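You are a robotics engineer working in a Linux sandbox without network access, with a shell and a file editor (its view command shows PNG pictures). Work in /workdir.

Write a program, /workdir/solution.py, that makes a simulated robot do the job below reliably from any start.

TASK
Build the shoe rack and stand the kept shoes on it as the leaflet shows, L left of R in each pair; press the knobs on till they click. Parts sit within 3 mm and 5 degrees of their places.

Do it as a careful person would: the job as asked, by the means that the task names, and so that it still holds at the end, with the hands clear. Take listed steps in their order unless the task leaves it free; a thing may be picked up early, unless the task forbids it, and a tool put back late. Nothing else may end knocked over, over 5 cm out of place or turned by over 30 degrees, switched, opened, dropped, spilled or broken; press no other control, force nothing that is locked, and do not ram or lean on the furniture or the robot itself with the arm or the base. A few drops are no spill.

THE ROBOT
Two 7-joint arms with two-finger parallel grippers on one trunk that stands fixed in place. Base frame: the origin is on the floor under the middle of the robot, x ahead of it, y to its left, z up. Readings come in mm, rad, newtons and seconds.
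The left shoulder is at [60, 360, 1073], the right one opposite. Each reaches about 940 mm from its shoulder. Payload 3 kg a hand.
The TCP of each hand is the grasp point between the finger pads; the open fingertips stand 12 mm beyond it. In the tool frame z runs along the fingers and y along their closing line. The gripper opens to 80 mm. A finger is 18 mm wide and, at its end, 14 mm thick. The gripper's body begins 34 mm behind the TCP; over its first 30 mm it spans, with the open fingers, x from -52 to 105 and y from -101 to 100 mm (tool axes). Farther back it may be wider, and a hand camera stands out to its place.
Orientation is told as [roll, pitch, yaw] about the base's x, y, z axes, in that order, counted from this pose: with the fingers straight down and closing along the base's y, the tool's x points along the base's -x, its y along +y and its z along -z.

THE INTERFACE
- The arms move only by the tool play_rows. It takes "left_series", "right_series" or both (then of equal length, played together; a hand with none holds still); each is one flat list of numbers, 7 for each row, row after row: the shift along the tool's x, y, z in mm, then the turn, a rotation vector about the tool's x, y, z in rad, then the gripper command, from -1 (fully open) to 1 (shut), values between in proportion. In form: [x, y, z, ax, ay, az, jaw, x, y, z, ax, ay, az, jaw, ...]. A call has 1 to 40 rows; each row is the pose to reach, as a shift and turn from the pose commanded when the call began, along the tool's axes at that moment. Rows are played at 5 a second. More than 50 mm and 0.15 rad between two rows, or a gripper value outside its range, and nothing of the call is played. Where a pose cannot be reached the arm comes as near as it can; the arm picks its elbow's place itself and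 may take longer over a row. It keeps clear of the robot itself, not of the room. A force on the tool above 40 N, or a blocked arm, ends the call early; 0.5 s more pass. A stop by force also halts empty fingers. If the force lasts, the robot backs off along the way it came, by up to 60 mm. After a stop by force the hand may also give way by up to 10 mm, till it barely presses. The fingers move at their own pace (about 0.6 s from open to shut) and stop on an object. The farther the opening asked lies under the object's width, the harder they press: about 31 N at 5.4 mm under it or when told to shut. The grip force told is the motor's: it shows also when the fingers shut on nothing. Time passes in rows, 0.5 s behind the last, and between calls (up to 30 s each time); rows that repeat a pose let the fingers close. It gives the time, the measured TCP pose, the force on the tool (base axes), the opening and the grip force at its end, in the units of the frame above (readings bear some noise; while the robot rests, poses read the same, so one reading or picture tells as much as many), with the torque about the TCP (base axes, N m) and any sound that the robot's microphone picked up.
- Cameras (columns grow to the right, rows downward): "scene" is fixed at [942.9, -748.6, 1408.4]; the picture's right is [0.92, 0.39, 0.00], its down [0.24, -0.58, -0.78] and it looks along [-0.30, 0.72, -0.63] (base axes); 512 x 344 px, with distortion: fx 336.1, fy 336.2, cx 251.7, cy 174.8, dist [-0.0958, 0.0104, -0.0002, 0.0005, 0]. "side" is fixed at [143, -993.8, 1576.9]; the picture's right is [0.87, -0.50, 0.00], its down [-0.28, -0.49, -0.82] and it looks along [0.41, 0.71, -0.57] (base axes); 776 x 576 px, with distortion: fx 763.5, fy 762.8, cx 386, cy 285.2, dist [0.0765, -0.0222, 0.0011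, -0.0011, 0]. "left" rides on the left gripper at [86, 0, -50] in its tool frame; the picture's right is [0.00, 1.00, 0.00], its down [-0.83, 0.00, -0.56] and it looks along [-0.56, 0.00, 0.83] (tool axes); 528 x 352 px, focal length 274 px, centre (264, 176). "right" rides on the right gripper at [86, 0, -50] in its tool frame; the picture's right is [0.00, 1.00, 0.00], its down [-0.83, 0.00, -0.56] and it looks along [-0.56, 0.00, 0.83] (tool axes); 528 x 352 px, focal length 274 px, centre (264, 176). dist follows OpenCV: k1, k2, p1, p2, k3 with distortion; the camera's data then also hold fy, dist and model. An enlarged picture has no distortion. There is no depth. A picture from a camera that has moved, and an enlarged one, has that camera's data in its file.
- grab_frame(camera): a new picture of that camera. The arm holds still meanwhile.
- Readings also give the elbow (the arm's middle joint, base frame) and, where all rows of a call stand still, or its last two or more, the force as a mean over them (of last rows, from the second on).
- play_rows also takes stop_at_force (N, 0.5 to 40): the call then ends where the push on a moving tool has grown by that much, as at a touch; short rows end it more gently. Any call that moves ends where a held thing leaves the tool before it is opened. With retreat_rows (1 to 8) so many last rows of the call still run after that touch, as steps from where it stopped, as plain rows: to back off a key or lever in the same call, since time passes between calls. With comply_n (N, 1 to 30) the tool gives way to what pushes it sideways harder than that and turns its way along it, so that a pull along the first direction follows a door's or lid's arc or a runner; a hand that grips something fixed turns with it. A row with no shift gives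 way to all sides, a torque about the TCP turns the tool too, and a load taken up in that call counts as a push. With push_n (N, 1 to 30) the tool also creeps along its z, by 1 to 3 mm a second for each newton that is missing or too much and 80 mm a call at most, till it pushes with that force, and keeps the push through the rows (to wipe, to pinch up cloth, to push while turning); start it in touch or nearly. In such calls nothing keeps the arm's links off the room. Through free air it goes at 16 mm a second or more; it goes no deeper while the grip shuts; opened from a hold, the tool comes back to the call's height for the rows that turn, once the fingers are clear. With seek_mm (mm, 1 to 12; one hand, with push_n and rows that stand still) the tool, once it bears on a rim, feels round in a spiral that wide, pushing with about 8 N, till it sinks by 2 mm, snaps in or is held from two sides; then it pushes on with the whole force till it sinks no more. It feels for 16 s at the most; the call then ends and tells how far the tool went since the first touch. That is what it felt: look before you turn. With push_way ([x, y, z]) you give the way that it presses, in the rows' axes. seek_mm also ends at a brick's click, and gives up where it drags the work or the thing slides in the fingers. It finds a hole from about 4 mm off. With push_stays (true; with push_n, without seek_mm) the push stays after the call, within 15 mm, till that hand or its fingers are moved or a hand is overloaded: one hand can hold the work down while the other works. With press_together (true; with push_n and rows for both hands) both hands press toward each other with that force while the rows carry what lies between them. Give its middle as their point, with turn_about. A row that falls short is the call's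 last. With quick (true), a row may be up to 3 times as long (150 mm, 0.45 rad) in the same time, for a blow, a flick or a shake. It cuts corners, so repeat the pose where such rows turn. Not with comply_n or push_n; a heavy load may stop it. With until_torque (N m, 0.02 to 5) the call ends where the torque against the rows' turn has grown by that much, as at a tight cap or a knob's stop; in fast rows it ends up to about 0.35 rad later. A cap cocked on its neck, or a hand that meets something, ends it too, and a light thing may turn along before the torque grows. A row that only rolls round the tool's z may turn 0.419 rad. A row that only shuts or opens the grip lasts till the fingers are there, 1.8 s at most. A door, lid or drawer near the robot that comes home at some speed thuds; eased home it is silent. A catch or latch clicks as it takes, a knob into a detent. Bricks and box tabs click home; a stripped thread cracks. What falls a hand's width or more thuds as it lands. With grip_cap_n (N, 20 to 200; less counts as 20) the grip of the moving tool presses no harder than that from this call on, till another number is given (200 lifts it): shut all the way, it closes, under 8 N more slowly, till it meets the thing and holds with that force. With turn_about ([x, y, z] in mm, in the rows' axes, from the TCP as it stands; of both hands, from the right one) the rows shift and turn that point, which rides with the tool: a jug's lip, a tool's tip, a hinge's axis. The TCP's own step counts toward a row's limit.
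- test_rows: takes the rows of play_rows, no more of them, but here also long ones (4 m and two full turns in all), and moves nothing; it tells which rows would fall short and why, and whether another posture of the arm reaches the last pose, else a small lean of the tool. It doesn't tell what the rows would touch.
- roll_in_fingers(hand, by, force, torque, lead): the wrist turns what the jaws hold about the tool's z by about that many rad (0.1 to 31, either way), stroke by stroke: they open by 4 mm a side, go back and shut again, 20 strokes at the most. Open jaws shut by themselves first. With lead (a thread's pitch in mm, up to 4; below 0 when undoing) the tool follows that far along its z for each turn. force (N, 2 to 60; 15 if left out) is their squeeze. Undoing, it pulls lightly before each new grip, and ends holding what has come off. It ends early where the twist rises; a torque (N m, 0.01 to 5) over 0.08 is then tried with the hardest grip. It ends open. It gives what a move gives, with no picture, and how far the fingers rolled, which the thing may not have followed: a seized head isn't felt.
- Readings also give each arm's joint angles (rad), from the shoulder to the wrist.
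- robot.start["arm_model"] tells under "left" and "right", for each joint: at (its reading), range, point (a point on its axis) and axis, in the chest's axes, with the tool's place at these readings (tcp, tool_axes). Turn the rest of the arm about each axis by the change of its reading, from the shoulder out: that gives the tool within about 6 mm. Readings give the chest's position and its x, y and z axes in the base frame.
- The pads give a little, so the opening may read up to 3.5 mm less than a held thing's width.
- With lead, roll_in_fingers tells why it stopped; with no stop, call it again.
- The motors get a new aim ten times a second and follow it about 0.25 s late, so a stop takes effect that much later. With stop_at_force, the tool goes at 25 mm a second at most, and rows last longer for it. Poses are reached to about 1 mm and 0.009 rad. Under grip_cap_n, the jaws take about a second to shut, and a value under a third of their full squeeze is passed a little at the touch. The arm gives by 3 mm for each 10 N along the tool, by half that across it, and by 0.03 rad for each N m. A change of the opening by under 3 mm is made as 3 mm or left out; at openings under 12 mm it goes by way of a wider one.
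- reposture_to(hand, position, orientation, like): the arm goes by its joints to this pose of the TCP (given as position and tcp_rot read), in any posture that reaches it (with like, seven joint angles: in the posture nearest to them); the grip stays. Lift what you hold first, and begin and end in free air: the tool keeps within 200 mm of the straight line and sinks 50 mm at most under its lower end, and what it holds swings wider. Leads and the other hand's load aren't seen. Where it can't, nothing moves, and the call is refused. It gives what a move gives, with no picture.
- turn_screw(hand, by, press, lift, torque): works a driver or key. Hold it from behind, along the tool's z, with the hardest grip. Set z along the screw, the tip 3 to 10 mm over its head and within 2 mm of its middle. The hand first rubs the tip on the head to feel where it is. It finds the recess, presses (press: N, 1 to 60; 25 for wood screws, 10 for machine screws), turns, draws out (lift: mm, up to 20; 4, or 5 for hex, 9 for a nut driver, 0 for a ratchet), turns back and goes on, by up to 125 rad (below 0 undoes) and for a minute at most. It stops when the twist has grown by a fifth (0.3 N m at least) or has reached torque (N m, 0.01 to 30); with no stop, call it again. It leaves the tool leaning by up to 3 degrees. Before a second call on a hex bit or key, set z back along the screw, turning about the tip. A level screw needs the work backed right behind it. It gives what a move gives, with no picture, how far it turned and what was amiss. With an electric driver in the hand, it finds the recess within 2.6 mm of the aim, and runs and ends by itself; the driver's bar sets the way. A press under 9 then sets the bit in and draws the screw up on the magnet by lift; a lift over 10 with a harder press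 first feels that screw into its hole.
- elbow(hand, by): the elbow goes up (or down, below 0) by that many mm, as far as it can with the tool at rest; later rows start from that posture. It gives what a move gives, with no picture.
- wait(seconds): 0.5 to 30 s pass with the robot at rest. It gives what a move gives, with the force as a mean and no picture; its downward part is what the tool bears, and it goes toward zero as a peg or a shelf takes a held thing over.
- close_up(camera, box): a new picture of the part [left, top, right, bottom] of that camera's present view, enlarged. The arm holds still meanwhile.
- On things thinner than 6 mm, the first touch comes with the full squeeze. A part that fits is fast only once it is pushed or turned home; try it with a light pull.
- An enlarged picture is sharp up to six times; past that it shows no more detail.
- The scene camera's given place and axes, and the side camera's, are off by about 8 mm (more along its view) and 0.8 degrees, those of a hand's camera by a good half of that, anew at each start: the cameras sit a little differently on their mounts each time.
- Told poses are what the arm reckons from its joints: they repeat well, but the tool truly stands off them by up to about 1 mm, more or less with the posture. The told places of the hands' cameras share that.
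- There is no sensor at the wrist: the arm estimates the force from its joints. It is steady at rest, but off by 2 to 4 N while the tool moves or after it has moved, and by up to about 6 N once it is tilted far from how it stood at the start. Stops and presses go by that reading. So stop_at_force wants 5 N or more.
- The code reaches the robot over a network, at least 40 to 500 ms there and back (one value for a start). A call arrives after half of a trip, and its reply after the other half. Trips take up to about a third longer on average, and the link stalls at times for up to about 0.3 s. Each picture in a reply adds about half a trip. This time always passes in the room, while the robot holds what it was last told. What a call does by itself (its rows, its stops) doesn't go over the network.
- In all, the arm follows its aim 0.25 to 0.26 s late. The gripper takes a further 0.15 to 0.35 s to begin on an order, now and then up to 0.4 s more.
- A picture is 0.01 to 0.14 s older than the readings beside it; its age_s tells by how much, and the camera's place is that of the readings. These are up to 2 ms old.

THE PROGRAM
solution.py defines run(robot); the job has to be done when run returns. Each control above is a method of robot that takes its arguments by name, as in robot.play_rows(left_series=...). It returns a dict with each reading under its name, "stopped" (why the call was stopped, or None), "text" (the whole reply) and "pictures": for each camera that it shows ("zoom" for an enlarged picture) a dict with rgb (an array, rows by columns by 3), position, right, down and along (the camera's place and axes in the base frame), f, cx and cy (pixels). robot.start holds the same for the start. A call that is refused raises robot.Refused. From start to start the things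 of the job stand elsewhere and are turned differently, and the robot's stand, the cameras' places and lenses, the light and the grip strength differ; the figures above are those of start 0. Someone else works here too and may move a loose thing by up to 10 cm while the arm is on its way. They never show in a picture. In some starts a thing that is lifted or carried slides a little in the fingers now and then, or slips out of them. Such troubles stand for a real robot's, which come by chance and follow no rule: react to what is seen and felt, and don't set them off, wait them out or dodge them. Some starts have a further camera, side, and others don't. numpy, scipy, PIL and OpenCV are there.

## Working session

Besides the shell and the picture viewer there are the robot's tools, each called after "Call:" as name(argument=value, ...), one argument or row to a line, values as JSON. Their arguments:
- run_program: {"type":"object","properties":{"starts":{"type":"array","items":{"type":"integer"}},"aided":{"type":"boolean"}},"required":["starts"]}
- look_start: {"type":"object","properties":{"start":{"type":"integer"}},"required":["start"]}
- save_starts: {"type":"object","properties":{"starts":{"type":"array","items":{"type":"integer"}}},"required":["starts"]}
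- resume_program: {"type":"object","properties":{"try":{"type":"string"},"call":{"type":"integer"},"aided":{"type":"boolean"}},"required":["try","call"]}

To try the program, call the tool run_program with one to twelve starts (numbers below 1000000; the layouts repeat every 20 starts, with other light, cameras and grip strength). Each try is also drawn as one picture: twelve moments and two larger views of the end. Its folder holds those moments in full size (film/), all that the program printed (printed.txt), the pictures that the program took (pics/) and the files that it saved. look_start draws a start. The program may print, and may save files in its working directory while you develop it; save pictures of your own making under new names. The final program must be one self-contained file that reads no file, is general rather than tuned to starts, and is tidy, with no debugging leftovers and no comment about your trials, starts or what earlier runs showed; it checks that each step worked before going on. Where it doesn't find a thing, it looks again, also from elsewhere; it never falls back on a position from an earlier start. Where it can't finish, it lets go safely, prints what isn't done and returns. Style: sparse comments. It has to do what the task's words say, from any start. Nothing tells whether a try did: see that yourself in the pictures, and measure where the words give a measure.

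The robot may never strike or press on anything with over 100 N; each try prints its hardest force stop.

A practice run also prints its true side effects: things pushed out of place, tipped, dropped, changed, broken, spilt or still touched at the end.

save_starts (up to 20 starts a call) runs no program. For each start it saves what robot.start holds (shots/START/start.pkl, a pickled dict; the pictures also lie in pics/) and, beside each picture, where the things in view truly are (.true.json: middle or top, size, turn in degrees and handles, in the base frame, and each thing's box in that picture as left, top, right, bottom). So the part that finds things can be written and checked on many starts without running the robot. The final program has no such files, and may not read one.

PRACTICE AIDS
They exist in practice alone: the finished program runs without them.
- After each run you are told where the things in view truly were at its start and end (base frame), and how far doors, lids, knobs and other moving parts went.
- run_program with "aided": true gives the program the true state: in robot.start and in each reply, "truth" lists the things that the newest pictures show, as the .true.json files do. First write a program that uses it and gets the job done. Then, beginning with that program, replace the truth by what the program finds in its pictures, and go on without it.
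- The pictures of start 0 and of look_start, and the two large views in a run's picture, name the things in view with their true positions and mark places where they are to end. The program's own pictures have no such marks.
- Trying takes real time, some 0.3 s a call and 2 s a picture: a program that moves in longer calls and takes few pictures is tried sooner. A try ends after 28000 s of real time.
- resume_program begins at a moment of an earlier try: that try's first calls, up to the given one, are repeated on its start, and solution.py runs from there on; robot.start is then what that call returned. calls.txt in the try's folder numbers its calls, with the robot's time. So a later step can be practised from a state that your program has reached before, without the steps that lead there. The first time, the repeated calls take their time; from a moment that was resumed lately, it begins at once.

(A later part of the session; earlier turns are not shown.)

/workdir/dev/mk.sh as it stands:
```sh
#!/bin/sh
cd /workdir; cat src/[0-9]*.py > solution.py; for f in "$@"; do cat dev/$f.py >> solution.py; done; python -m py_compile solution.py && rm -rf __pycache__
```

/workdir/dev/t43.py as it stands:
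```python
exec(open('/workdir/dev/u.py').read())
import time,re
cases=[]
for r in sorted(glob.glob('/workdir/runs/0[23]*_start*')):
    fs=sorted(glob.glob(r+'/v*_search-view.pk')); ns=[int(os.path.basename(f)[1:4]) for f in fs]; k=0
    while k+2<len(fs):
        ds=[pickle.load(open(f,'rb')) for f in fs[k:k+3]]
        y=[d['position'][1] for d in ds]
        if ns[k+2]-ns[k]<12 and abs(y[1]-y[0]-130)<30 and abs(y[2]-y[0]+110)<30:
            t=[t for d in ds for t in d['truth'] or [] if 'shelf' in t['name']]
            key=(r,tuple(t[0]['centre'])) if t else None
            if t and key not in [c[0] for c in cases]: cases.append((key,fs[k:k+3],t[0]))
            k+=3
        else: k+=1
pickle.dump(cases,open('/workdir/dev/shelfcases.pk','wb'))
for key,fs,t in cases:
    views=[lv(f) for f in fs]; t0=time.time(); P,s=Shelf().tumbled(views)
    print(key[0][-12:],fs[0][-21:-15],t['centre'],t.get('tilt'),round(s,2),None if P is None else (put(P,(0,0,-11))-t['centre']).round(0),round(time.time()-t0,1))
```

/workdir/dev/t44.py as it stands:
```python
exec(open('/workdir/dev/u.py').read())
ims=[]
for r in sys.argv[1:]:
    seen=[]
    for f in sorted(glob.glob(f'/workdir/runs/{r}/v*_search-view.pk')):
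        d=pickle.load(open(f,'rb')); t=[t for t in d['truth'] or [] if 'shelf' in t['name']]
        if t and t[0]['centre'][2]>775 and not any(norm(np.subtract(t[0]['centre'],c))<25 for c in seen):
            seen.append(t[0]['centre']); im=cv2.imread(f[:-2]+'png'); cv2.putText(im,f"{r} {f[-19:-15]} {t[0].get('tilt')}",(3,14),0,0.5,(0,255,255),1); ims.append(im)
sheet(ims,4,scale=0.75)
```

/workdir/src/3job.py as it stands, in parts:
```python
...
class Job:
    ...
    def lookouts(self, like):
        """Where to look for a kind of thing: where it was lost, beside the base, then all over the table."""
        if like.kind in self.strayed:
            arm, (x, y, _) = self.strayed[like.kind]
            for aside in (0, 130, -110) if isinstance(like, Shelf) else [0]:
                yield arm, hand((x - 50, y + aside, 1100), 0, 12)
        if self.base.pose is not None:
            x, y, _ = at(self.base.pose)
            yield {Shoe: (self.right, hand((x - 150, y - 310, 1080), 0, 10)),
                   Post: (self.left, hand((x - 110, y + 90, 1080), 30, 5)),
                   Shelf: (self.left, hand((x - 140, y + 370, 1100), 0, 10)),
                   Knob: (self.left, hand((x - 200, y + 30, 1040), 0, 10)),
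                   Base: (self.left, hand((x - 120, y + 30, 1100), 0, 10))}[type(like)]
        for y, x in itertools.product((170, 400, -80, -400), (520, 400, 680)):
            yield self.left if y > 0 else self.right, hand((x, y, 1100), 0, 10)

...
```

Call:
run_program(
  starts=[20,21,23,26,28,29,31,32],
  aided=true,
)

```text
start 20: the program ran to its end; ended at 511 s after 239 calls; force stops 0; side effects: none; picture: runs/038_start20/film.png
truly, at the start (base frame, mm): shoe rack base middle [789.0, 9.0, 757.0], turned -92.0 degrees; slatted rack shelf middle [745.0, 428.0, 751.0], turned 59.0 degrees; rack post middle [618.0, 214.0, 823.0], turned -87.0 degrees; rack post middle [692.0, 217.0, 823.0], turned -87.0 degrees; rack post middle [767.0, 221.0, 823.0], turned -87.0 degrees; rack post middle [842.0, 225.0, 823.0], turned -87.0 degrees; toddler boot middle [791.0, -397.0, 784.0], turned -87.0 degrees; toddler boot middle [633.0, -227.0, 784.0], turned -94.0 degrees; toddler strap shoe middle [623.0, -303.0, 767.0], turned 91.0 degrees; toddler strap shoe middle [795.0, -230.0, 767.0], turned -93.0 degrees; toddler trainer middle [629.0, -394.0, 774.0], turned -95.0 degrees; toddler trainer middle [793.0, -313.0, 774.0], turned -89.0 degrees; rack knob middle [601.0, 47.0, 756.0], turned 93.0 degrees; rack knob middle [605.0, -7.0, 756.0], turned 93.0 degrees; rack knob middle [608.0, -60.0, 756.0], turned 93.0 degrees; rack knob middle [611.0, -114.0, 756.0], turned 93.0 degrees
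truly, at the end (base frame, mm): shoe rack base middle [789.0, 9.0, 757.0], turned -92.0 degrees; slatted rack shelf middle [789.0, 9.0, 890.0], turned -2.0 degrees; rack post middle [852.0, -140.0, 835.0], turned 178.0 degrees; rack post middle [862.0, 154.0, 835.0], turned -92.0 degrees; rack post middle [716.0, -136.0, 835.0], turned -92.0 degrees; rack post middle [725.0, 158.0, 835.0], turned -92.0 degrees; toddler boot middle [790.0, 39.0, 801.0], turned -91.0 degrees; toddler boot middle [787.0, -23.0, 801.0], turned -91.0 degrees; toddler strap shoe middle [623.0, -303.0, 767.0], turned 91.0 degrees; toddler strap shoe middle [795.0, -230.0, 767.0], turned -93.0 degrees; toddler trainer middle [629.0, -394.0, 774.0], turned -95.0 degrees; toddler trainer middle [793.0, -313.0, 774.0], turned -89.0 degrees; rack knob middle [601.0, 47.0, 756.0], turned 93.0 degrees; rack knob middle [605.0, -7.0, 756.0], turned 93.0 degrees; rack knob middle [608.0, -60.0, 756.0], turned 93.0 degrees; rack knob middle [611.0, -114.0, 756.0], turned 93.0 degrees

start 21: the program ran to its end; ended at 520 s after 247 calls; force stops 0; side effects: none; picture: runs/038_start21/film.png
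truly, at the start (base frame, mm): shoe rack base middle [656.0, 51.0, 757.0], turned -90.0 degrees; slatted rack shelf middle [629.0, 494.0, 751.0], turned 124.0 degrees; rack post middle [487.0, 262.0, 823.0], turned -89.0 degrees; rack post middle [562.0, 263.0, 823.0], turned -89.0 degrees; rack post middle [637.0, 265.0, 823.0], turned -89.0 degrees; rack post middle [712.0, 267.0, 823.0], turned -89.0 degrees; toddler boot middle [685.0, -346.0, 784.0], turned -86.0 degrees; toddler boot middle [523.0, -179.0, 784.0], turned -93.0 degrees; toddler strap shoe middle [523.0, -263.0, 767.0], turned -87.0 degrees; toddler strap shoe middle [685.0, -179.0, 767.0], turned -92.0 degrees; toddler trainer middle [523.0, -346.0, 774.0], turned -94.0 degrees; toddler trainer middle [685.0, -262.0, 774.0], turned -88.0 degrees; rack knob middle [499.0, 97.0, 756.0], turned 81.0 degrees; rack knob middle [491.0, 44.0, 756.0], turned 81.0 degrees; rack knob middle [483.0, -10.0, 756.0], turned 81.0 degrees; rack knob middle [475.0, -63.0, 756.0], turned 81.0 degrees
truly, at the end (base frame, mm): shoe rack base middle [656.0, 51.0, 757.0], turned -90.0 degrees; slatted rack shelf middle [656.0, 52.0, 890.0], turned 0.0 degrees; rack post middle [725.0, -95.0, 835.0], turned -90.0 degrees; rack post middle [724.0, 199.0, 835.0], turned -180.0 degrees; rack post middle [589.0, -96.0, 835.0], turned -180.0 degrees; rack post middle [587.0, 198.0, 835.0], turned -90.0 degrees; toddler boot middle [656.0, 82.0, 801.0], turned -89.0 degrees; toddler boot middle [656.0, 19.0, 801.0], turned -89.0 degrees; toddler strap shoe middle [523.0, -263.0, 767.0], turned -87.0 degrees; toddler strap shoe middle [685.0, -179.0, 767.0], turned -92.0 degrees; toddler trainer middle [523.0,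 -346.0, 774.0], turned -94.0 degrees; toddler trainer middle [685.0, -262.0, 774.0], turned -88.0 degrees; rack knob middle [499.0, 97.0, 756.0], turned 81.0 degrees; rack knob middle [491.0, 44.0, 756.0], turned 81.0 degrees; rack knob middle [483.0, -10.0, 756.0], turned 81.0 degrees; rack knob middle [475.0, -63.0, 756.0], turned 81.0 degrees

start 23: the program ran to its end; ended at 647 s after 267 calls; force stops 0; side effects: none; picture: runs/038_start23/film.png
truly, at the start (base frame, mm): shoe rack base middle [653.0, -48.0, 757.0], turned -92.0 degrees; slatted rack shelf middle [693.0, 367.0, 751.0], turned -95.0 degrees; rack post middle [498.0, 185.0, 823.0], turned -93.0 degrees; rack post middle [573.0, 182.0, 823.0], turned -93.0 degrees; rack post middle [648.0, 178.0, 823.0], turned -93.0 degrees; rack post middle [723.0, 175.0, 823.0], turned -93.0 degrees; toddler boot middle [691.0, -458.0, 784.0], turned -88.0 degrees; toddler boot middle [535.0, -285.0, 784.0], turned -95.0 degrees; toddler strap shoe middle [532.0, -369.0, 767.0], turned -89.0 degrees; toddler strap shoe middle [697.0, -291.0, 767.0], turned -94.0 degrees; toddler trainer middle [529.0, -452.0, 774.0], turned -96.0 degrees; toddler trainer middle [694.0, -374.0, 774.0], turned -90.0 degrees; rack knob middle [468.0, 7.0, 756.0], turned 98.0 degrees; rack knob middle [476.0, -46.0, 756.0], turned 98.0 degrees; rack knob middle [483.0, -100.0, 756.0], turned 98.0 degrees; rack knob middle [490.0, -153.0, 756.0], turned 98.0 degrees
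truly, at the end (base frame, mm): shoe rack base middle [653.0, -48.0, 757.0], turned -92.0 degrees; slatted rack shelf middle [653.0, -48.0, 890.0], turned 178.0 degrees; rack post middle [715.0, -198.0, 835.0], turned -92.0 degrees; rack post middle [727.0, 96.0, 835.0], turned 178.0 degrees; rack post middle [579.0, -191.0, 835.0], turned 177.0 degrees; rack post middle [591.0, 102.0, 835.0], turned -92.0 degrees; toddler boot middle [654.0, -17.0, 801.0], turned -92.0 degrees; toddler boot middle [651.0, -80.0, 801.0], turned -93.0 degrees; toddler strap shoe middle [532.0, -369.0, 767.0], turned -89.0 degrees; toddler strap shoe middle [697.0, -291.0, 767.0], turned -94.0 degrees; toddler trainer middle [529.0, -452.0, 774.0], turned -96.0 degrees; toddler trainer middle [694.0, -374.0, 774.0], turned -90.0 degrees; rack knob middle [468.0, 7.0, 756.0], turned 98.0 degrees; rack knob middle [476.0, -46.0, 756.0], turned 98.0 degrees; rack knob middle [483.0, -100.0, 756.0], turned 98.0 degrees; rack knob middle [490.0, -153.0, 756.0], turned 98.0 degrees

start 26: the program ran to its end; ended at 537 s after 236 calls; force stops 0; side effects: none; picture: runs/038_start26/film.png
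truly, at the start (base frame, mm): shoe rack base middle [586.0, 100.0, 757.0], turned -91.0 degrees; slatted rack shelf middle [521.0, 492.0, 751.0], turned -100.0 degrees; rack post middle [417.0, 333.0, 823.0], turned -94.0 degrees; rack post middle [492.0, 329.0, 823.0], turned -94.0 degrees; rack post middle [567.0, 324.0, 823.0], turned -94.0 degrees; rack post middle [642.0, 319.0, 823.0], turned -94.0 degrees; toddler boot middle [587.0, -299.0, 784.0], turned -88.0 degrees; toddler boot middle [430.0, -128.0, 784.0], turned -95.0 degrees; toddler strap shoe middle [427.0, -212.0, 767.0], turned -89.0 degrees; toddler strap shoe middle [592.0, -132.0, 767.0], turned -94.0 degrees; toddler trainer middle [425.0, -294.0, 774.0], turned -96.0 degrees; toddler trainer middle [589.0, -215.0, 774.0], turned -90.0 degrees; rack knob middle [430.0, 200.0, 756.0], turned 81.0 degrees; rack knob middle [422.0, 146.0, 756.0], turned 81.0 degrees; rack knob middle [414.0, 93.0, 756.0], turned 81.0 degrees; rack knob middle [405.0, 40.0, 756.0], turned 81.0 degrees
truly, at the end (base frame, mm): shoe rack base middle [586.0, 100.0, 757.0], turned -91.0 degrees; slatted rack shelf middle [585.0, 99.0, 890.0], turned 179.0 degrees; rack post middle [651.0, -49.0, 835.0], turned 179.0 degrees; rack post middle [656.0, 246.0, 835.0], turned 179.0 degrees; rack post middle [515.0, -46.0, 835.0], turned 179.0 degrees; rack post middle [520.0, 248.0, 835.0], turned -91.0 degrees; toddler boot middle [588.0, 130.0, 801.0], turned -91.0 degrees; toddler boot middle [585.0, 69.0, 801.0], turned -91.0 degrees; toddler strap shoe middle [427.0, -212.0, 767.0], turned -89.0 degrees; toddler strap shoe middle [592.0, -132.0, 767.0], turned -94.0 degrees; toddler trainer middle [425.0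, -295.0, 774.0], turned -96.0 degrees; toddler trainer middle [589.0, -215.0, 774.0], turned -90.0 degrees; rack knob middle [430.0, 200.0, 756.0], turned 81.0 degrees; rack knob middle [422.0, 146.0, 756.0], turned 81.0 degrees; rack knob middle [414.0, 93.0, 756.0], turned 81.0 degrees; rack knob middle [405.0, 40.0, 756.0], turned 81.0 degrees

start 28: the program ran to its end; ended at 568 s after 266 calls; force stops 0; side effects: none; picture: runs/038_start28/film.png
truly, at the start (base frame, mm): shoe rack base middle [712.0, 105.0, 757.0], turned -84.0 degrees; slatted rack shelf middle [677.0, 522.0, 751.0], turned 105.0 degrees; rack post middle [532.0, 326.0, 823.0], turned -89.0 degrees; rack post middle [607.0, 327.0, 823.0], turned -89.0 degrees; rack post middle [682.0, 328.0, 823.0], turned -89.0 degrees; rack post middle [757.0, 329.0, 823.0], turned -89.0 degrees; toddler boot middle [739.0, -303.0, 784.0], turned -86.0 degrees; toddler boot middle [577.0, -136.0, 784.0], turned -93.0 degrees; toddler strap shoe middle [577.0, -220.0, 767.0], turned -87.0 degrees; toddler strap shoe middle [739.0, -136.0, 767.0], turned -92.0 degrees; toddler trainer middle [577.0, -303.0, 774.0], turned -94.0 degrees; toddler trainer middle [739.0, -219.0, 774.0], turned -88.0 degrees; rack knob middle [529.0, 146.0, 756.0], turned 87.0 degrees; rack knob middle [526.0, 92.0, 756.0], turned 87.0 degrees; rack knob middle [524.0, 38.0, 756.0], turned 87.0 degrees; rack knob middle [521.0, -16.0, 756.0], turned 87.0 degrees
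truly, at the end (base frame, mm): shoe rack base middle [712.0, 105.0, 757.0], turned -84.0 degrees; slatted rack shelf middle [712.0, 105.0, 890.0], turned 7.0 degrees; rack post middle [796.0, -34.0, 835.0], turned -83.0 degrees; rack post middle [763.0, 258.0, 835.0], turned -174.0 degrees; rack post middle [661.0, -49.0, 835.0], turned -174.0 degrees; rack post middle [628.0, 243.0, 835.0], turned -84.0 degrees; toddler boot middle [708.0, 136.0, 801.0], turned -83.0 degrees; toddler boot middle [716.0, 72.0, 801.0], turned -84.0 degrees; toddler strap shoe middle [577.0, -220.0, 767.0], turned -87.0 degrees; toddler strap shoe middle [739.0, -136.0, 767.0], turned -92.0 degrees; toddler trainer middle [577.0, -303.0, 774.0], turned -94.0 degrees; toddler trainer middle [739.0, -219.0, 774.0], turned -88.0 degrees; rack knob middle [529.0, 146.0, 756.0], turned 87.0 degrees; rack knob middle [526.0, 92.0, 756.0], turned 87.0 degrees; rack knob middle [524.0, 38.0, 756.0], turned 87.0 degrees; rack knob middle [521.0, -16.0, 756.0], turned 87.0 degrees

start 29: the program ran to its end; ended at 498 s after 232 calls; force stops 0; side effects: none; picture: runs/038_start29/film.png
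truly, at the start (base frame, mm): shoe rack base middle [705.0, 58.0, 757.0], turned -96.0 degrees; slatted rack shelf middle [611.0, 502.0, 751.0], turned 29.0 degrees; rack post middle [552.0, 276.0, 823.0], turned -90.0 degrees; rack post middle [627.0, 276.0, 823.0], turned -90.0 degrees; rack post middle [702.0, 275.0, 823.0], turned -90.0 degrees; rack post middle [777.0, 275.0, 823.0], turned -90.0 degrees; toddler boot middle [738.0, -353.0, 784.0], turned -88.0 degrees; toddler boot middle [582.0, -181.0, 784.0], turned -95.0 degrees; toddler strap shoe middle [579.0, -265.0, 767.0], turned -89.0 degrees; toddler strap shoe middle [744.0, -186.0, 767.0], turned -94.0 degrees; toddler trainer middle [576.0, -348.0, 774.0], turned -96.0 degrees; toddler trainer middle [741.0, -269.0, 774.0], turned -90.0 degrees; rack knob middle [517.0, 110.0, 756.0], turned 87.0 degrees; rack knob middle [515.0, 56.0, 756.0], turned 87.0 degrees; rack knob middle [512.0, 2.0, 756.0], turned 87.0 degrees; rack knob middle [509.0, -52.0, 756.0], turned 87.0 degrees
truly, at the end (base frame, mm): shoe rack base middle [705.0, 58.0, 757.0], turned -96.0 degrees; slatted rack shelf middle [706.0, 58.0, 890.0], turned -6.0 degrees; rack post middle [757.0, -96.0, 835.0], turned -97.0 degrees; rack post middle [789.0, 197.0, 835.0], turned 174.0 degrees; rack post middle [622.0, -81.0, 835.0], turned 174.0 degrees; rack post middle [654.0, 212.0, 835.0], turned -96.0 degrees; toddler boot middle [709.0, 88.0, 801.0], turned -96.0 degrees; toddler boot middle [701.0, 27.0, 801.0], turned -96.0 degrees; toddler strap shoe middle [579.0, -265.0, 767.0], turned -89.0 degrees; toddler strap shoe middle [744.0, -186.0, 767.0], turned -94.0 degrees; toddler trainer middle [576.0, -348.0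, 774.0], turned -96.0 degrees; toddler trainer middle [741.0, -269.0, 774.0], turned -90.0 degrees; rack knob middle [517.0, 110.0, 756.0], turned 87.0 degrees; rack knob middle [515.0, 56.0, 756.0], turned 87.0 degrees; rack knob middle [512.0, 2.0, 756.0], turned 87.0 degrees; rack knob middle [509.0, -52.0, 756.0], turned 87.0 degrees

start 31: the program ran to its end; ended at 570 s after 260 calls; force stops 0; side effects: none; picture: runs/038_start31/film.png
truly, at the start (base frame, mm): shoe rack base middle [623.0, -57.0, 757.0], turned -96.0 degrees; slatted rack shelf middle [578.0, 340.0, 751.0], turned 98.0 degrees; rack post middle [438.0, 183.0, 823.0], turned -88.0 degrees; rack post middle [513.0, 186.0, 823.0], turned -88.0 degrees; rack post middle [588.0, 189.0, 823.0], turned -88.0 degrees; rack post middle [663.0, 193.0, 823.0], turned -88.0 degrees; toddler boot middle [626.0, -457.0, 784.0], turned -86.0 degrees; toddler boot middle [465.0, -289.0, 784.0], turned -93.0 degrees; toddler strap shoe middle [465.0, -373.0, 767.0], turned -87.0 degrees; toddler strap shoe middle [627.0, -290.0, 767.0], turned -92.0 degrees; toddler trainer middle [464.0, -456.0, 774.0], turned -94.0 degrees; toddler trainer middle [627.0, -373.0, 774.0], turned -88.0 degrees; rack knob middle [434.0, 15.0, 756.0], turned 88.0 degrees; rack knob middle [432.0, -39.0, 756.0], turned 88.0 degrees; rack knob middle [431.0, -93.0, 756.0], turned 88.0 degrees; rack knob middle [429.0, -147.0, 756.0], turned 88.0 degrees
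truly, at the end (base frame, mm): shoe rack base middle [623.0, -57.0, 757.0], turned -96.0 degrees; slatted rack shelf middle [622.0, -58.0, 890.0], turned -6.0 degrees; rack post middle [676.0, -210.0, 835.0], turned -95.0 degrees; rack post middle [704.0, 83.0, 835.0], turned -96.0 degrees; rack post middle [541.0, -197.0, 835.0], turned -95.0 degrees; rack post middle [569.0, 96.0, 835.0], turned -96.0 degrees; toddler boot middle [625.0, -27.0, 801.0], turned -95.0 degrees; toddler boot middle [618.0, -89.0, 801.0], turned -95.0 degrees; toddler strap shoe middle [465.0, -373.0, 767.0], turned -87.0 degrees; toddler strap shoe middle [627.0, -290.0, 767.0], turned -92.0 degrees; toddler trainer middle [464.0, -456.0, 774.0], turned -94.0 degrees; toddler trainer middle [627.0, -373.0, 774.0], turned -88.0 degrees; rack knob middle [434.0, 15.0, 756.0], turned 88.0 degrees; rack knob middle [432.0, -39.0, 756.0], turned 88.0 degrees; rack knob middle [431.0, -93.0, 756.0], turned 88.0 degrees; rack knob middle [429.0, -147.0, 756.0], turned 88.0 degrees

start 32: the program ran to its end; ended at 528 s after 241 calls; force stops 0; side effects: none; picture: runs/038_start32/film.png
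truly, at the start (base frame, mm): shoe rack base middle [663.0, 105.0, 757.0], turned -85.0 degrees; slatted rack shelf middle [542.0, 540.0, 751.0], turned -165.0 degrees; rack post middle [494.0, 318.0, 823.0], turned -89.0 degrees; rack post middle [569.0, 319.0, 823.0], turned -89.0 degrees; rack post middle [644.0, 320.0, 823.0], turned -89.0 degrees; rack post middle [719.0, 320.0, 823.0], turned -89.0 degrees; toddler boot middle [695.0, -294.0, 784.0], turned -84.0 degrees; toddler boot middle [526.0, -134.0, 784.0], turned -91.0 degrees; toddler strap shoe middle [530.0, -218.0, 767.0], turned -85.0 degrees; toddler strap shoe middle [688.0, -127.0, 767.0], turned -90.0 degrees; toddler trainer middle [533.0, -301.0, 774.0], turned -92.0 degrees; toddler trainer middle [691.0, -210.0, 774.0], turned -86.0 degrees; rack knob middle [494.0, 145.0, 756.0], turned 81.0 degrees; rack knob middle [486.0, 92.0, 756.0], turned 81.0 degrees; rack knob middle [478.0, 38.0, 756.0], turned 81.0 degrees; rack knob middle [470.0, -15.0, 756.0], turned 81.0 degrees
truly, at the end (base frame, mm): shoe rack base middle [663.0, 105.0, 757.0], turned -85.0 degrees; slatted rack shelf middle [663.0, 105.0, 890.0], turned -174.0 degrees; rack post middle [745.0, -35.0, 835.0], turned -174.0 degrees; rack post middle [717.0, 257.0, 835.0], turned -175.0 degrees; rack post middle [609.0, -48.0, 835.0], turned -175.0 degrees; rack post middle [581.0, 245.0, 835.0], turned -85.0 degrees; toddler boot middle [661.0, 136.0, 801.0], turned -85.0 degrees; toddler boot middle [667.0, 73.0, 801.0], turned -85.0 degrees; toddler strap shoe middle [530.0, -218.0, 767.0], turned -85.0 degrees; toddler strap shoe middle [688.0, -127.0, 767.0], turned -90.0 degrees; toddler trainer middle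 [533.0, -301.0, 774.0], turned -92.0 degrees; toddler trainer middle [692.0, -210.0, 774.0], turned -86.0 degrees; rack knob middle [494.0, 145.0, 756.0], turned 81.0 degrees; rack knob middle [486.0, 92.0, 756.0], turned 81.0 degrees; rack knob middle [478.0, 38.0, 756.0], turned 81.0 degrees; rack knob middle [470.0, -15.0, 756.0], turned 81.0 degrees
```

```bash
cd /workdir; dev/pr 038 | cut -c1-200; python dev/acc.py 038 | tail -2; OMP_NUM_THREADS=1 python dev/t43.py | grep 038; python dev/t44.py $(cd runs; ls -d 038_*)
```

```text
20: 133 post needs another grip where it is now; 179 DROP shelf [ 1 207 195] 0; 179 held thing left tool; 201 no grip took shelf straight to its place;
21: 69 OUT; 189 DROP shelf [ 2 129 195] 0; 189 held thing left tool; 209 no grip took shelf straight to its place;
23: 172 DROP shelf [ 2 181 195] 9; 172 held thing left tool; 178 shelf's holes are not in sight; 183 fingers missed shelf; 208 no grip took shelf straight to its place; 217 shelf is not where it was;
26: 174 DROP shelf [ 1 26 195] 0; 174 held thing left tool; 197 no grip took shelf straight to its place;
28: 195 DROP shelf [ 2 181 195] 9; 195 held thing left tool; 201 shelf's holes are not in sight; 206 fingers missed shelf; 228 no grip took shelf straight to its place;
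29: 174 DROP shelf [ 1 52 195] 0; 174 held thing left tool; 195 no grip took shelf straight to its place;
31: 194 DROP shelf [ 1 78 195] 0; 194 held thing left tool; 223 no grip took shelf straight to its place;
32: 178 DROP shelf [ 1 181 195] 0; 178 held thing left tool; 202 no grip took shelf straight to its place;
boot-31.5 [-0.36, -0.52, 0.25] [0.84, 0.64, 0.66] 1.8
boot31.5 [0.13, -0.92, 0.5] [0.8, 0.51, 0.5] 2.1
/038_start20 0/v060 [828.0, 246.0, 843.0] 36 0.97 [ 1. -1. -1.] 3.0
/038_start21 1/v062 [657.0, 174.0, 910.0] 22 0.94 [ 0.  1. -0.] 1.8
/038_start23 3/v061 [658.0, 66.0, 907.0] 20 0.0 None 0.2
/038_start23 3/v075 [605.0, 413.0, 751.0] 0 0.44 [ 166. -308.   81.] 0.7
/038_start26 6/v058 [587.0, 106.0, 922.0] 0 0.51 [ 129.   74. -121.] 7.8
/038_start28 8/v067 [699.0, 215.0, 906.0] 20 0.46 [  68. -259.  -34.] 3.2
/038_start29 9/v058 [711.0, 73.0, 873.0] 21 1.0 [ 1. -0.  0.] 0.9
/038_start31 1/v063 [629.0, -44.0, 873.0] 22 0.37 [199. -57. -18.] 1.5
/038_start32 2/v058 [575.0, 317.0, 853.0] 41 0.95 [ 0. -1. -1.] 0.5
```

View /workdir/v/a.png

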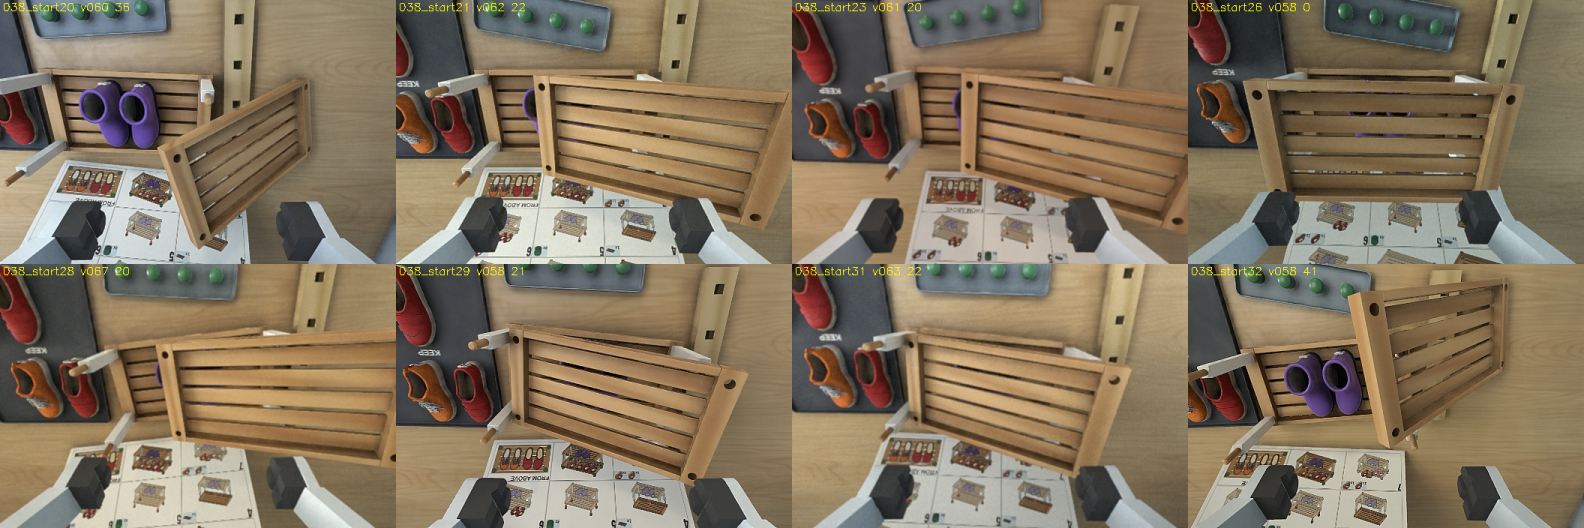

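```bash
cd /workdir && sed -i 's/hand((x - 50, y + aside, 1100), 0, 12)/hand((x - 20, y + aside, 1100), 0, 12)/' src/3job.py; ls dev/x*.py | tr '\n' ' '; grep -h "PRINT DROP" runs/*/log.txt | awk '{print $4}' | sort | uniq -c; grep -l "PRINT DROP \(post\|knob\|boot\)" runs/*/log.txt | tr '\n' ' '; dev/lg 037_start2 183 187 "jaws|go"; dev/lg 038_start21 66 70 "jaws|go"; cat dev/seq.py | head -20
```

```text
dev/x13.py dev/x14.py dev/x15.py dev/x16.py dev/x17.py dev/x18.py dev/x19.py dev/x20.py dev/x21.py dev/x22.py dev/x23.py dev/x24.py      40 knob
     29 shelf
     10 strap
     10 trainer
runs/022_start49/log.txt runs/022_start51/log.txt runs/022_start61/log.txt runs/022_start62/log.txt runs/022_start65/log.txt runs/022_start66/log.txt runs/022_start68/log.txt runs/022_start70/log.txt runs/022_start73/log.txt runs/022_start77/log.txt  185 take-jaws left [722.1, 298.0, 762.2] [0. 0. -2.] F [-1.4, 1.3, -0.7] w 9.8 29.1 t378 el [339 295 1229]
 186 take-go left [722.0, 297.7, 791.6] [0. 0. -2.] F [-2.7, 0.4, -0.1] w 0.0 22.7 stopped in row 6 (left hand): the held thing left the tool; the commanded pose is now t
 69 let_go-go right [623.8, 18.6, 866.0] [-0. 0. 90.] F [-0.3, 0.8, -1.8] w 55.0 0.0 stopped in row 4 (right hand): the held thing left the tool; the commanded pose is no
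import sys,json,glob,numpy as np
# seq.py RUN FROM TO: calls of a clean run with the tool pose at each picture
r=sys.argv[1]; a,b=int(sys.argv[2]),int(sys.argv[3]); o=''; last=None
fs=sorted(f for f in glob.glob(f'/workdir/runs/{r}/pics/*.json') if '/000_' not in f)
calls=[l.split() for l in open(f'/workdir/runs/{r}/calls.txt')]
Z=iter([f for f in fs if 'zoom' in f]); t0=0
for c in calls:
    n,k=int(c[0]),c[3]; s={'p':f'{float(c[1])-t0:.0f} ','e':'E '}.get(k[0],k[0]+' '); t0=float(c[1])
    if k=='close_up':
        d=json.load(open(next(Z))); p=f"{np.int32(d['position']).tolist()}y{(np.degrees(np.arctan2(d['right'][1],d['right'][0]))+90)%360-180:.0f} ".replace(', ',',')
        s='c ' if p==last else f'\n{n}:'+p; last=p
    if a<=n<=b: o+=s
print(o.replace('\n',' | '))
```

```bash
cd /workdir && python dev/seq.py 036_start146 0 400 | cut -c1-1500 | head -30
```

```text
2 g  | 3:[444,229,1164]y0 c 2 c 3 2 g  | 10:[442,-230,1163]y0 c 2 c 2 g  | 16:[444,229,1164]y0 4 3 g 7  | 21:[588,224,1070]y-91 5 2  | 24:[508,25,1030]y44 4  | 26:[492,101,995]y-1 5 1 r 6  | 31:[583,-24,1070]y89 5 2  | 34:[510,176,1030]y-46 4  | 36:[491,100,994]y-1 5 g  | 39:[358,-210,1144]y0  | 40:[358,-209,1144]y0 c c c c 5  | 46:[466,102,1053]y-1 6  | 48:[559,-456,975]y92 3  | 50:[555,-384,904]y92 2 1 2 2 2 7 3 2 2 6  | 61:[467,101,1053]y-1 c 6  | 64:[383,-280,974]y85 3  | 66:[389,-209,904]y85 2 1 2 2 2 6 3 2 2 6  | 77:[467,101,1054]y-1 c 6 1 r 4  | 83:[304,336,1049]y-3 2  | 85:[333,339,979]y-4 2 1 3 2 2 7  | 92:[652,38,986]y-91 c 2 2 2 2 2 r 6  | 101:[469,103,1053]y-1 3  | 103:[336,329,1049]y-1 3  | 105:[408,335,979]y-4 2 1 3 2 2 2 2 2  | 114:[411,328,1049]y-2 3  | 116:[482,330,980]y-3 3 1 3 2 2 7  | 123:[659,331,986]y-91 c 2 2 2 2 2 6  | 131:[469,104,1052]y-1 5  | 133:[651,475,1049]y-94 3  | 135:[649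,406,978]y-94 2 1 3 2 2 7  | 142:[519,41,985]y-91 c 2 2 2 2 6  | 149:[468,102,1052]y-1 4 g 7  | 153:[492,485,1048]y-90 3  | 155:[490,415,979]y-88 2 1 3 2 2 4  | 162:[523,335,986]y-91 c 3 2 2 2 2 r 5  | 171:[469,103,1053]y-1 5 g  | 174:[371,469,1163]y-0 2 r 5 g  | 179:[581,-182,1147]y89 c c 4  | 183:[356,442,912]y-10 3  | 185:[422,429,842]y-10 2 1 1 2 1 2 2 6 4  | 195:[581,-182,1147]y89 c c 2 c c c 1 2 c c c 3 2 2 1 5 6  | 213:[491,101,1130]y-1 3 g 6  | 217:[273,118,919]y-31 3  | 219:[333,84,848]y-31 2 2 2 2 2 6  | 226:[654,38,1006]y-91 2 2 2 3 1 2 2 1 6  | 236:[490,101,1129]y
```

```bash
cd /workdir && cat > dev/x25.py <<'E'

_CC=collections.Counter()
def _when(J,t):
    _CC[len(J.todo)]+=1
    return 26 if _CC[len(J.todo)]==1 else None
_WHEN[0]=_when
E
dev/mk.sh dbg drop x25
```

```text
(no output)
```

Call:
run_program(
  starts=[40,42,51,55,57,58],
  aided=true,
)

```text
start 40: the program ran to its end; ended at 553 s after 243 calls; force stops 0; side effects: none; picture: runs/039_start40/film.png
truly, at the start (base frame, mm): shoe rack base middle [789.0, 9.0, 757.0], turned -92.0 degrees; slatted rack shelf middle [745.0, 428.0, 751.0], turned 59.0 degrees; rack post middle [618.0, 214.0, 823.0], turned -87.0 degrees; rack post middle [692.0, 217.0, 823.0], turned -87.0 degrees; rack post middle [767.0, 221.0, 823.0], turned -87.0 degrees; rack post middle [842.0, 225.0, 823.0], turned -87.0 degrees; toddler boot middle [791.0, -397.0, 784.0], turned -87.0 degrees; toddler boot middle [633.0, -227.0, 784.0], turned -94.0 degrees; toddler strap shoe middle [623.0, -303.0, 767.0], turned 91.0 degrees; toddler strap shoe middle [795.0, -230.0, 767.0], turned -93.0 degrees; toddler trainer middle [629.0, -394.0, 774.0], turned -95.0 degrees; toddler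 trainer middle [793.0, -313.0, 774.0], turned -89.0 degrees; rack knob middle [601.0, 47.0, 756.0], turned 93.0 degrees; rack knob middle [605.0, -7.0, 756.0], turned 93.0 degrees; rack knob middle [608.0, -60.0, 756.0], turned 93.0 degrees; rack knob middle [611.0, -114.0, 756.0], turned 93.0 degrees
truly, at the end (base frame, mm): shoe rack base middle [789.0, 9.0, 757.0], turned -92.0 degrees; slatted rack shelf middle [745.0, 428.0, 751.0], turned 59.0 degrees; rack post middle [853.0, -140.0, 835.0], turned 179.0 degrees; rack post middle [692.0, 217.0, 823.0], turned -96.0 degrees; rack post middle [767.0, 221.0, 823.0], turned -87.0 degrees; rack post middle [842.0, 225.0, 823.0], turned -87.0 degrees; toddler boot middle [787.0, 41.0, 801.0], turned -92.0 degrees; toddler boot middle [788.0, -23.0, 801.0], turned -92.0 degrees; toddler strap shoe middle [623.0, -303.0, 767.0], turned 91.0 degrees; toddler strap shoe middle [795.0, -230.0, 767.0], turned -93.0 degrees; toddler trainer middle [629.0, -394.0, 774.0], turned -95.0 degrees; toddler trainer middle [793.0, -313.0, 774.0], turned -89.0 degrees; rack knob middle [601.0, 47.0, 756.0], turned 93.0 degrees; rack knob middle [605.0, -7.0, 756.0], turned 93.0 degrees; rack knob middle [608.0, -60.0, 756.0], turned 93.0 degrees; rack knob middle [611.0, -114.0, 756.0], turned 93.0 degrees
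Not done: post, post, post, shelf, knob, knob, knob, knob, strap shoe L, strap shoe R, trainer L, trainer R

start 42: the program ran to its end; ended at 1262 s after 580 calls; force stops 0; side effects: none; picture: runs/039_start42/film.png
truly, at the start (base frame, mm): shoe rack base middle [744.0, 13.0, 757.0], turned -90.0 degrees; slatted rack shelf middle [724.0, 377.0, 751.0], turned -92.0 degrees; rack post middle [604.0, 226.0, 823.0], turned -89.0 degrees; rack post middle [679.0, 227.0, 823.0], turned -89.0 degrees; rack post middle [754.0, 228.0, 823.0], turned -89.0 degrees; rack post middle [829.0, 230.0, 823.0], turned -89.0 degrees; toddler boot middle [791.0, -405.0, 784.0], turned -88.0 degrees; toddler boot middle [636.0, -231.0, 784.0], turned -95.0 degrees; toddler strap shoe middle [632.0, -315.0, 767.0], turned -89.0 degrees; toddler strap shoe middle [791.0, -227.0, 767.0], turned 103.0 degrees; toddler trainer middle [629.0, -398.0, 774.0], turned -96.0 degrees; toddler trainer middle [794.0, -321.0, 774.0], turned -90.0 degrees; rack knob middle [592.0, 85.0, 756.0], turned 91.0 degrees; rack knob middle [593.0, 31.0, 756.0], turned 91.0 degrees; rack knob middle [594.0, -23.0, 756.0], turned 91.0 degrees; rack knob middle [595.0, -77.0, 756.0], turned 91.0 degrees
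truly, at the end (base frame, mm): shoe rack base middle [744.0, 13.0, 757.0], turned -90.0 degrees; slatted rack shelf middle [744.0, 13.0, 890.0], turned 180.0 degrees; rack post middle [812.0, -134.0, 835.0], turned 179.0 degrees; rack post middle [813.0, 159.0, 835.0], turned -90.0 degrees; rack post middle [677.0, 159.0, 835.0], turned -90.0 degrees; rack post middle [676.0, -134.0, 835.0], turned -89.0 degrees; toddler boot middle [744.0, 44.0, 801.0], turned -90.0 degrees; toddler boot middle [745.0, -19.0, 801.0], turned -91.0 degrees; toddler strap shoe middle [619.0, -303.0, 767.0], turned -79.0 degrees; toddler strap shoe middle [791.0, -227.0, 767.0], turned 103.0 degrees; toddler trainer middle [629.0, -398.0, 774.0], turned -96.0 degrees; toddler trainer middle [794.0, -321.0, 774.0], turned -90.0 degrees; rack knob middle [676.0, -134.0, 914.0], turned 158.0 degrees; rack knob middle [813.0, 159.0, 914.0], turned 92.0 degrees; rack knob middle [812.0, -134.0, 914.0], turned 87.0 degrees; rack knob middle [677.0, 159.0, 914.0], turned 44.0 degrees
Not done: strap shoe L, strap shoe R, trainer L, trainer R

start 51: the program ran to its end; ended at 1450 s after 613 calls; force stops 0; side effects: none; picture: runs/039_start51/film.png
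truly, at the start (base frame, mm): shoe rack base middle [623.0, -57.0, 757.0], turned -96.0 degrees; slatted rack shelf middle [578.0, 340.0, 751.0], turned 98.0 degrees; rack post middle [439.0, 183.0, 823.0], turned -88.0 degrees; rack post middle [513.0, 186.0, 823.0], turned -88.0 degrees; rack post middle [588.0, 189.0, 823.0], turned -88.0 degrees; rack post middle [663.0, 192.0, 823.0], turned -88.0 degrees; toddler boot middle [626.0, -457.0, 784.0], turned -86.0 degrees; toddler boot middle [465.0, -289.0, 784.0], turned -93.0 degrees; toddler strap shoe middle [464.0, -373.0, 767.0], turned -87.0 degrees; toddler strap shoe middle [627.0, -290.0, 767.0], turned -92.0 degrees; toddler trainer middle [464.0, -456.0, 774.0], turned -94.0 degrees; toddler trainer middle [626.0, -373.0, 774.0], turned -88.0 degrees; rack knob middle [434.0, 15.0, 756.0], turned 88.0 degrees; rack knob middle [432.0, -39.0, 756.0], turned 88.0 degrees; rack knob middle [430.0, -93.0, 756.0], turned 88.0 degrees; rack knob middle [429.0, -147.0, 756.0], turned 88.0 degrees
truly, at the end (base frame, mm): shoe rack base middle [623.0, -57.0, 757.0], turned -96.0 degrees; slatted rack shelf middle [623.0, -57.0, 890.0], turned -6.0 degrees; rack post middle [676.0, -210.0, 835.0], turned -96.0 degrees; rack post middle [705.0, 82.0, 835.0], turned -95.0 degrees; rack post middle [541.0, -197.0, 835.0], turned 175.0 degrees; rack post middle [570.0, 95.0, 835.0], turned -96.0 degrees; toddler boot middle [626.0, -27.0, 801.0], turned -95.0 degrees; toddler boot middle [620.0, -88.0, 801.0], turned -95.0 degrees; toddler strap shoe middle [632.0, 41.0, 911.0], turned -96.0 degrees; toddler strap shoe middle [626.0, -22.0, 911.0], turned -95.0 degrees; toddler trainer middle [620.0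, -93.0, 918.0], turned -96.0 degrees; toddler trainer middle [613.0, -156.0, 918.0], turned -96.0 degrees; rack knob middle [541.0, -197.0, 914.0], turned 91.0 degrees; rack knob middle [705.0, 82.0, 914.0], turned 117.0 degrees; rack knob middle [676.0, -210.0, 914.0], turned 87.0 degrees; rack knob middle [570.0, 95.0, 914.0], turned 117.0 degrees

start 55: the program ran to its end; ended at 1343 s after 587 calls; force stops 0; side effects: none; picture: runs/039_start55/film.png
truly, at the start (base frame, mm): shoe rack base middle [696.0, 69.0, 757.0], turned -91.0 degrees; slatted rack shelf middle [700.0, 446.0, 751.0], turned 98.0 degrees; rack post middle [563.0, 274.0, 823.0], turned -89.0 degrees; rack post middle [637.0, 276.0, 823.0], turned -89.0 degrees; rack post middle [712.0, 278.0, 823.0], turned -89.0 degrees; rack post middle [787.0, 279.0, 823.0], turned -89.0 degrees; toddler boot middle [723.0, -354.0, 784.0], turned -88.0 degrees; toddler boot middle [566.0, -182.0, 784.0], turned -95.0 degrees; toddler strap shoe middle [563.0, -265.0, 767.0], turned -89.0 degrees; toddler strap shoe middle [728.0, -187.0, 767.0], turned -94.0 degrees; toddler trainer middle [561.0, -348.0, 774.0], turned -96.0 degrees; toddler trainer middle [725.0, -270.0, 774.0], turned -90.0 degrees; rack knob middle [528.0, 138.0, 756.0], turned 96.0 degrees; rack knob middle [534.0, 84.0, 756.0], turned 96.0 degrees; rack knob middle [540.0, 30.0, 756.0], turned 96.0 degrees; rack knob middle [546.0, -23.0, 756.0], turned 96.0 degrees
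truly, at the end (base frame, mm): shoe rack base middle [696.0, 69.0, 757.0], turned -91.0 degrees; slatted rack shelf middle [695.0, 69.0, 890.0], turned -1.0 degrees; rack post middle [762.0, -78.0, 835.0], turned -91.0 degrees; rack post middle [765.0, 216.0, 835.0], turned 179.0 degrees; rack post middle [626.0, -77.0, 835.0], turned 180.0 degrees; rack post middle [629.0, 216.0, 835.0], turned -90.0 degrees; toddler boot middle [695.0, 100.0, 801.0], turned -91.0 degrees; toddler boot middle [694.0, 37.0, 801.0], turned -91.0 degrees; toddler strap shoe middle [695.0, 167.0, 911.0], turned -90.0 degrees; toddler strap shoe middle [696.0, 103.0, 911.0], turned -91.0 degrees; toddler trainer middle [696.0, 34.0, 918.0], turned -90.0 degrees; toddler trainer middle [695.0, -29.0, 918.0], turned -91.0 degrees; rack knob middle [626.0, -77.0, 914.0], turned 33.0 degrees; rack knob middle [765.0, 216.0, 914.0], turned 67.0 degrees; rack knob middle [762.0, -78.0, 914.0], turned 122.0 degrees; rack knob middle [629.0, 216.0, 914.0], turned 41.0 degrees

start 57: the program ran to its end; ended at 1446 s after 653 calls; force stops 0; side effects: none; picture: runs/039_start57/film.png
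truly, at the start (base frame, mm): shoe rack base middle [558.0, -1.0, 757.0], turned -86.0 degrees; slatted rack shelf middle [517.0, 445.0, 751.0], turned -47.0 degrees; rack post middle [409.0, 216.0, 823.0], turned -86.0 degrees; rack post middle [484.0, 221.0, 823.0], turned -86.0 degrees; rack post middle [559.0, 226.0, 823.0], turned -86.0 degrees; rack post middle [634.0, 231.0, 823.0], turned -86.0 degrees; toddler boot middle [565.0, -401.0, 784.0], turned -86.0 degrees; toddler boot middle [404.0, -234.0, 784.0], turned -93.0 degrees; toddler strap shoe middle [403.0, -317.0, 767.0], turned -87.0 degrees; toddler strap shoe middle [566.0, -234.0, 767.0], turned -92.0 degrees; toddler trainer middle [403.0, -401.0, 774.0], turned -94.0 degrees; toddler trainer middle [565.0, -317.0, 774.0], turned -88.0 degrees; rack knob middle [378.0, 90.0, 756.0], turned 96.0 degrees; rack knob middle [384.0, 36.0, 756.0], turned 96.0 degrees; rack knob middle [390.0, -17.0, 756.0], turned 96.0 degrees; rack knob middle [396.0, -71.0, 756.0], turned 96.0 degrees
truly, at the end (base frame, mm): shoe rack base middle [559.0, -1.0, 757.0], turned -86.0 degrees; slatted rack shelf middle [558.0, -1.0, 890.0], turned -176.0 degrees; rack post middle [637.0, -143.0, 835.0], turned -88.0 degrees; rack post middle [617.0, 150.0, 835.0], turned -176.0 degrees; rack post middle [501.0, -152.0, 835.0], turned -176.0 degrees; rack post middle [481.0, 141.0, 835.0], turned -86.0 degrees; toddler boot middle [556.0, 30.0, 801.0], turned -86.0 degrees; toddler boot middle [559.0, -33.0, 801.0], turned -86.0 degrees; toddler strap shoe middle [552.0, 97.0, 911.0], turned -86.0 degrees; toddler strap shoe middle [556.0, 35.0, 911.0], turned -86.0 degrees; toddler trainer middle [561.0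, -36.0, 918.0], turned -86.0 degrees; toddler trainer middle [566.0, -98.0, 918.0], turned -86.0 degrees; rack knob middle [501.0, -152.0, 914.0], turned 42.0 degrees; rack knob middle [617.0, 150.0, 914.0], turned 70.0 degrees; rack knob middle [637.0, -143.0, 914.0], turned 124.0 degrees; rack knob middle [481.0, 141.0, 914.0], turned 13.0 degrees

start 58: the program ran to its end; ended at 1414 s after 592 calls; force stops 0; side effects: none; picture: runs/039_start58/film.png
truly, at the start (base frame, mm): shoe rack base middle [556.0, 103.0, 757.0], turned -89.0 degrees; slatted rack shelf middle [574.0, 486.0, 751.0], turned -86.0 degrees; rack post middle [414.0, 328.0, 823.0], turned -90.0 degrees; rack post middle [489.0, 328.0, 823.0], turned -90.0 degrees; rack post middle [564.0, 328.0, 823.0], turned -90.0 degrees; rack post middle [639.0, 328.0, 823.0], turned -90.0 degrees; toddler boot middle [577.0, -294.0, 784.0], turned -87.0 degrees; toddler boot middle [417.0, -125.0, 784.0], turned -94.0 degrees; toddler strap shoe middle [416.0, -209.0, 767.0], turned -88.0 degrees; toddler strap shoe middle [579.0, -127.0, 767.0], turned -93.0 degrees; toddler trainer middle [415.0, -292.0, 774.0], turned -95.0 degrees; toddler trainer middle [578.0, -210.0, 774.0], turned -89.0 degrees; rack knob middle [408.0, 194.0, 756.0], turned 86.0 degrees; rack knob middle [405.0, 140.0, 756.0], turned 86.0 degrees; rack knob middle [401.0, 87.0, 756.0], turned 86.0 degrees; rack knob middle [398.0, 33.0, 756.0], turned 86.0 degrees
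truly, at the end (base frame, mm): shoe rack base middle [556.0, 103.0, 757.0], turned -89.0 degrees; slatted rack shelf middle [555.0, 103.0, 890.0], turned -179.0 degrees; rack post middle [626.0, -44.0, 835.0], turned -180.0 degrees; rack post middle [622.0, 251.0, 835.0], turned -179.0 degrees; rack post middle [489.0, -45.0, 835.0], turned 180.0 degrees; rack post middle [486.0, 249.0, 835.0], turned -89.0 degrees; toddler boot middle [554.0, 134.0, 801.0], turned -89.0 degrees; toddler boot middle [555.0, 71.0, 801.0], turned -89.0 degrees; toddler strap shoe middle [553.0, 201.0, 911.0], turned -89.0 degrees; toddler strap shoe middle [555.0, 137.0, 911.0], turned -90.0 degrees; toddler trainer middle [555.0, 67.0, 918.0], turned -89.0 degrees; toddler trainer middle [557.0, 4.0, 918.0], turned -88.0 degrees; rack knob middle [489.0, -45.0, 914.0], turned -2.0 degrees; rack knob middle [622.0, 251.0, 914.0], turned 29.0 degrees; rack knob middle [626.0, -43.0, 914.0], turned -6.0 degrees; rack knob middle [486.0, 249.0, 914.0], turned 55.0 degrees
```

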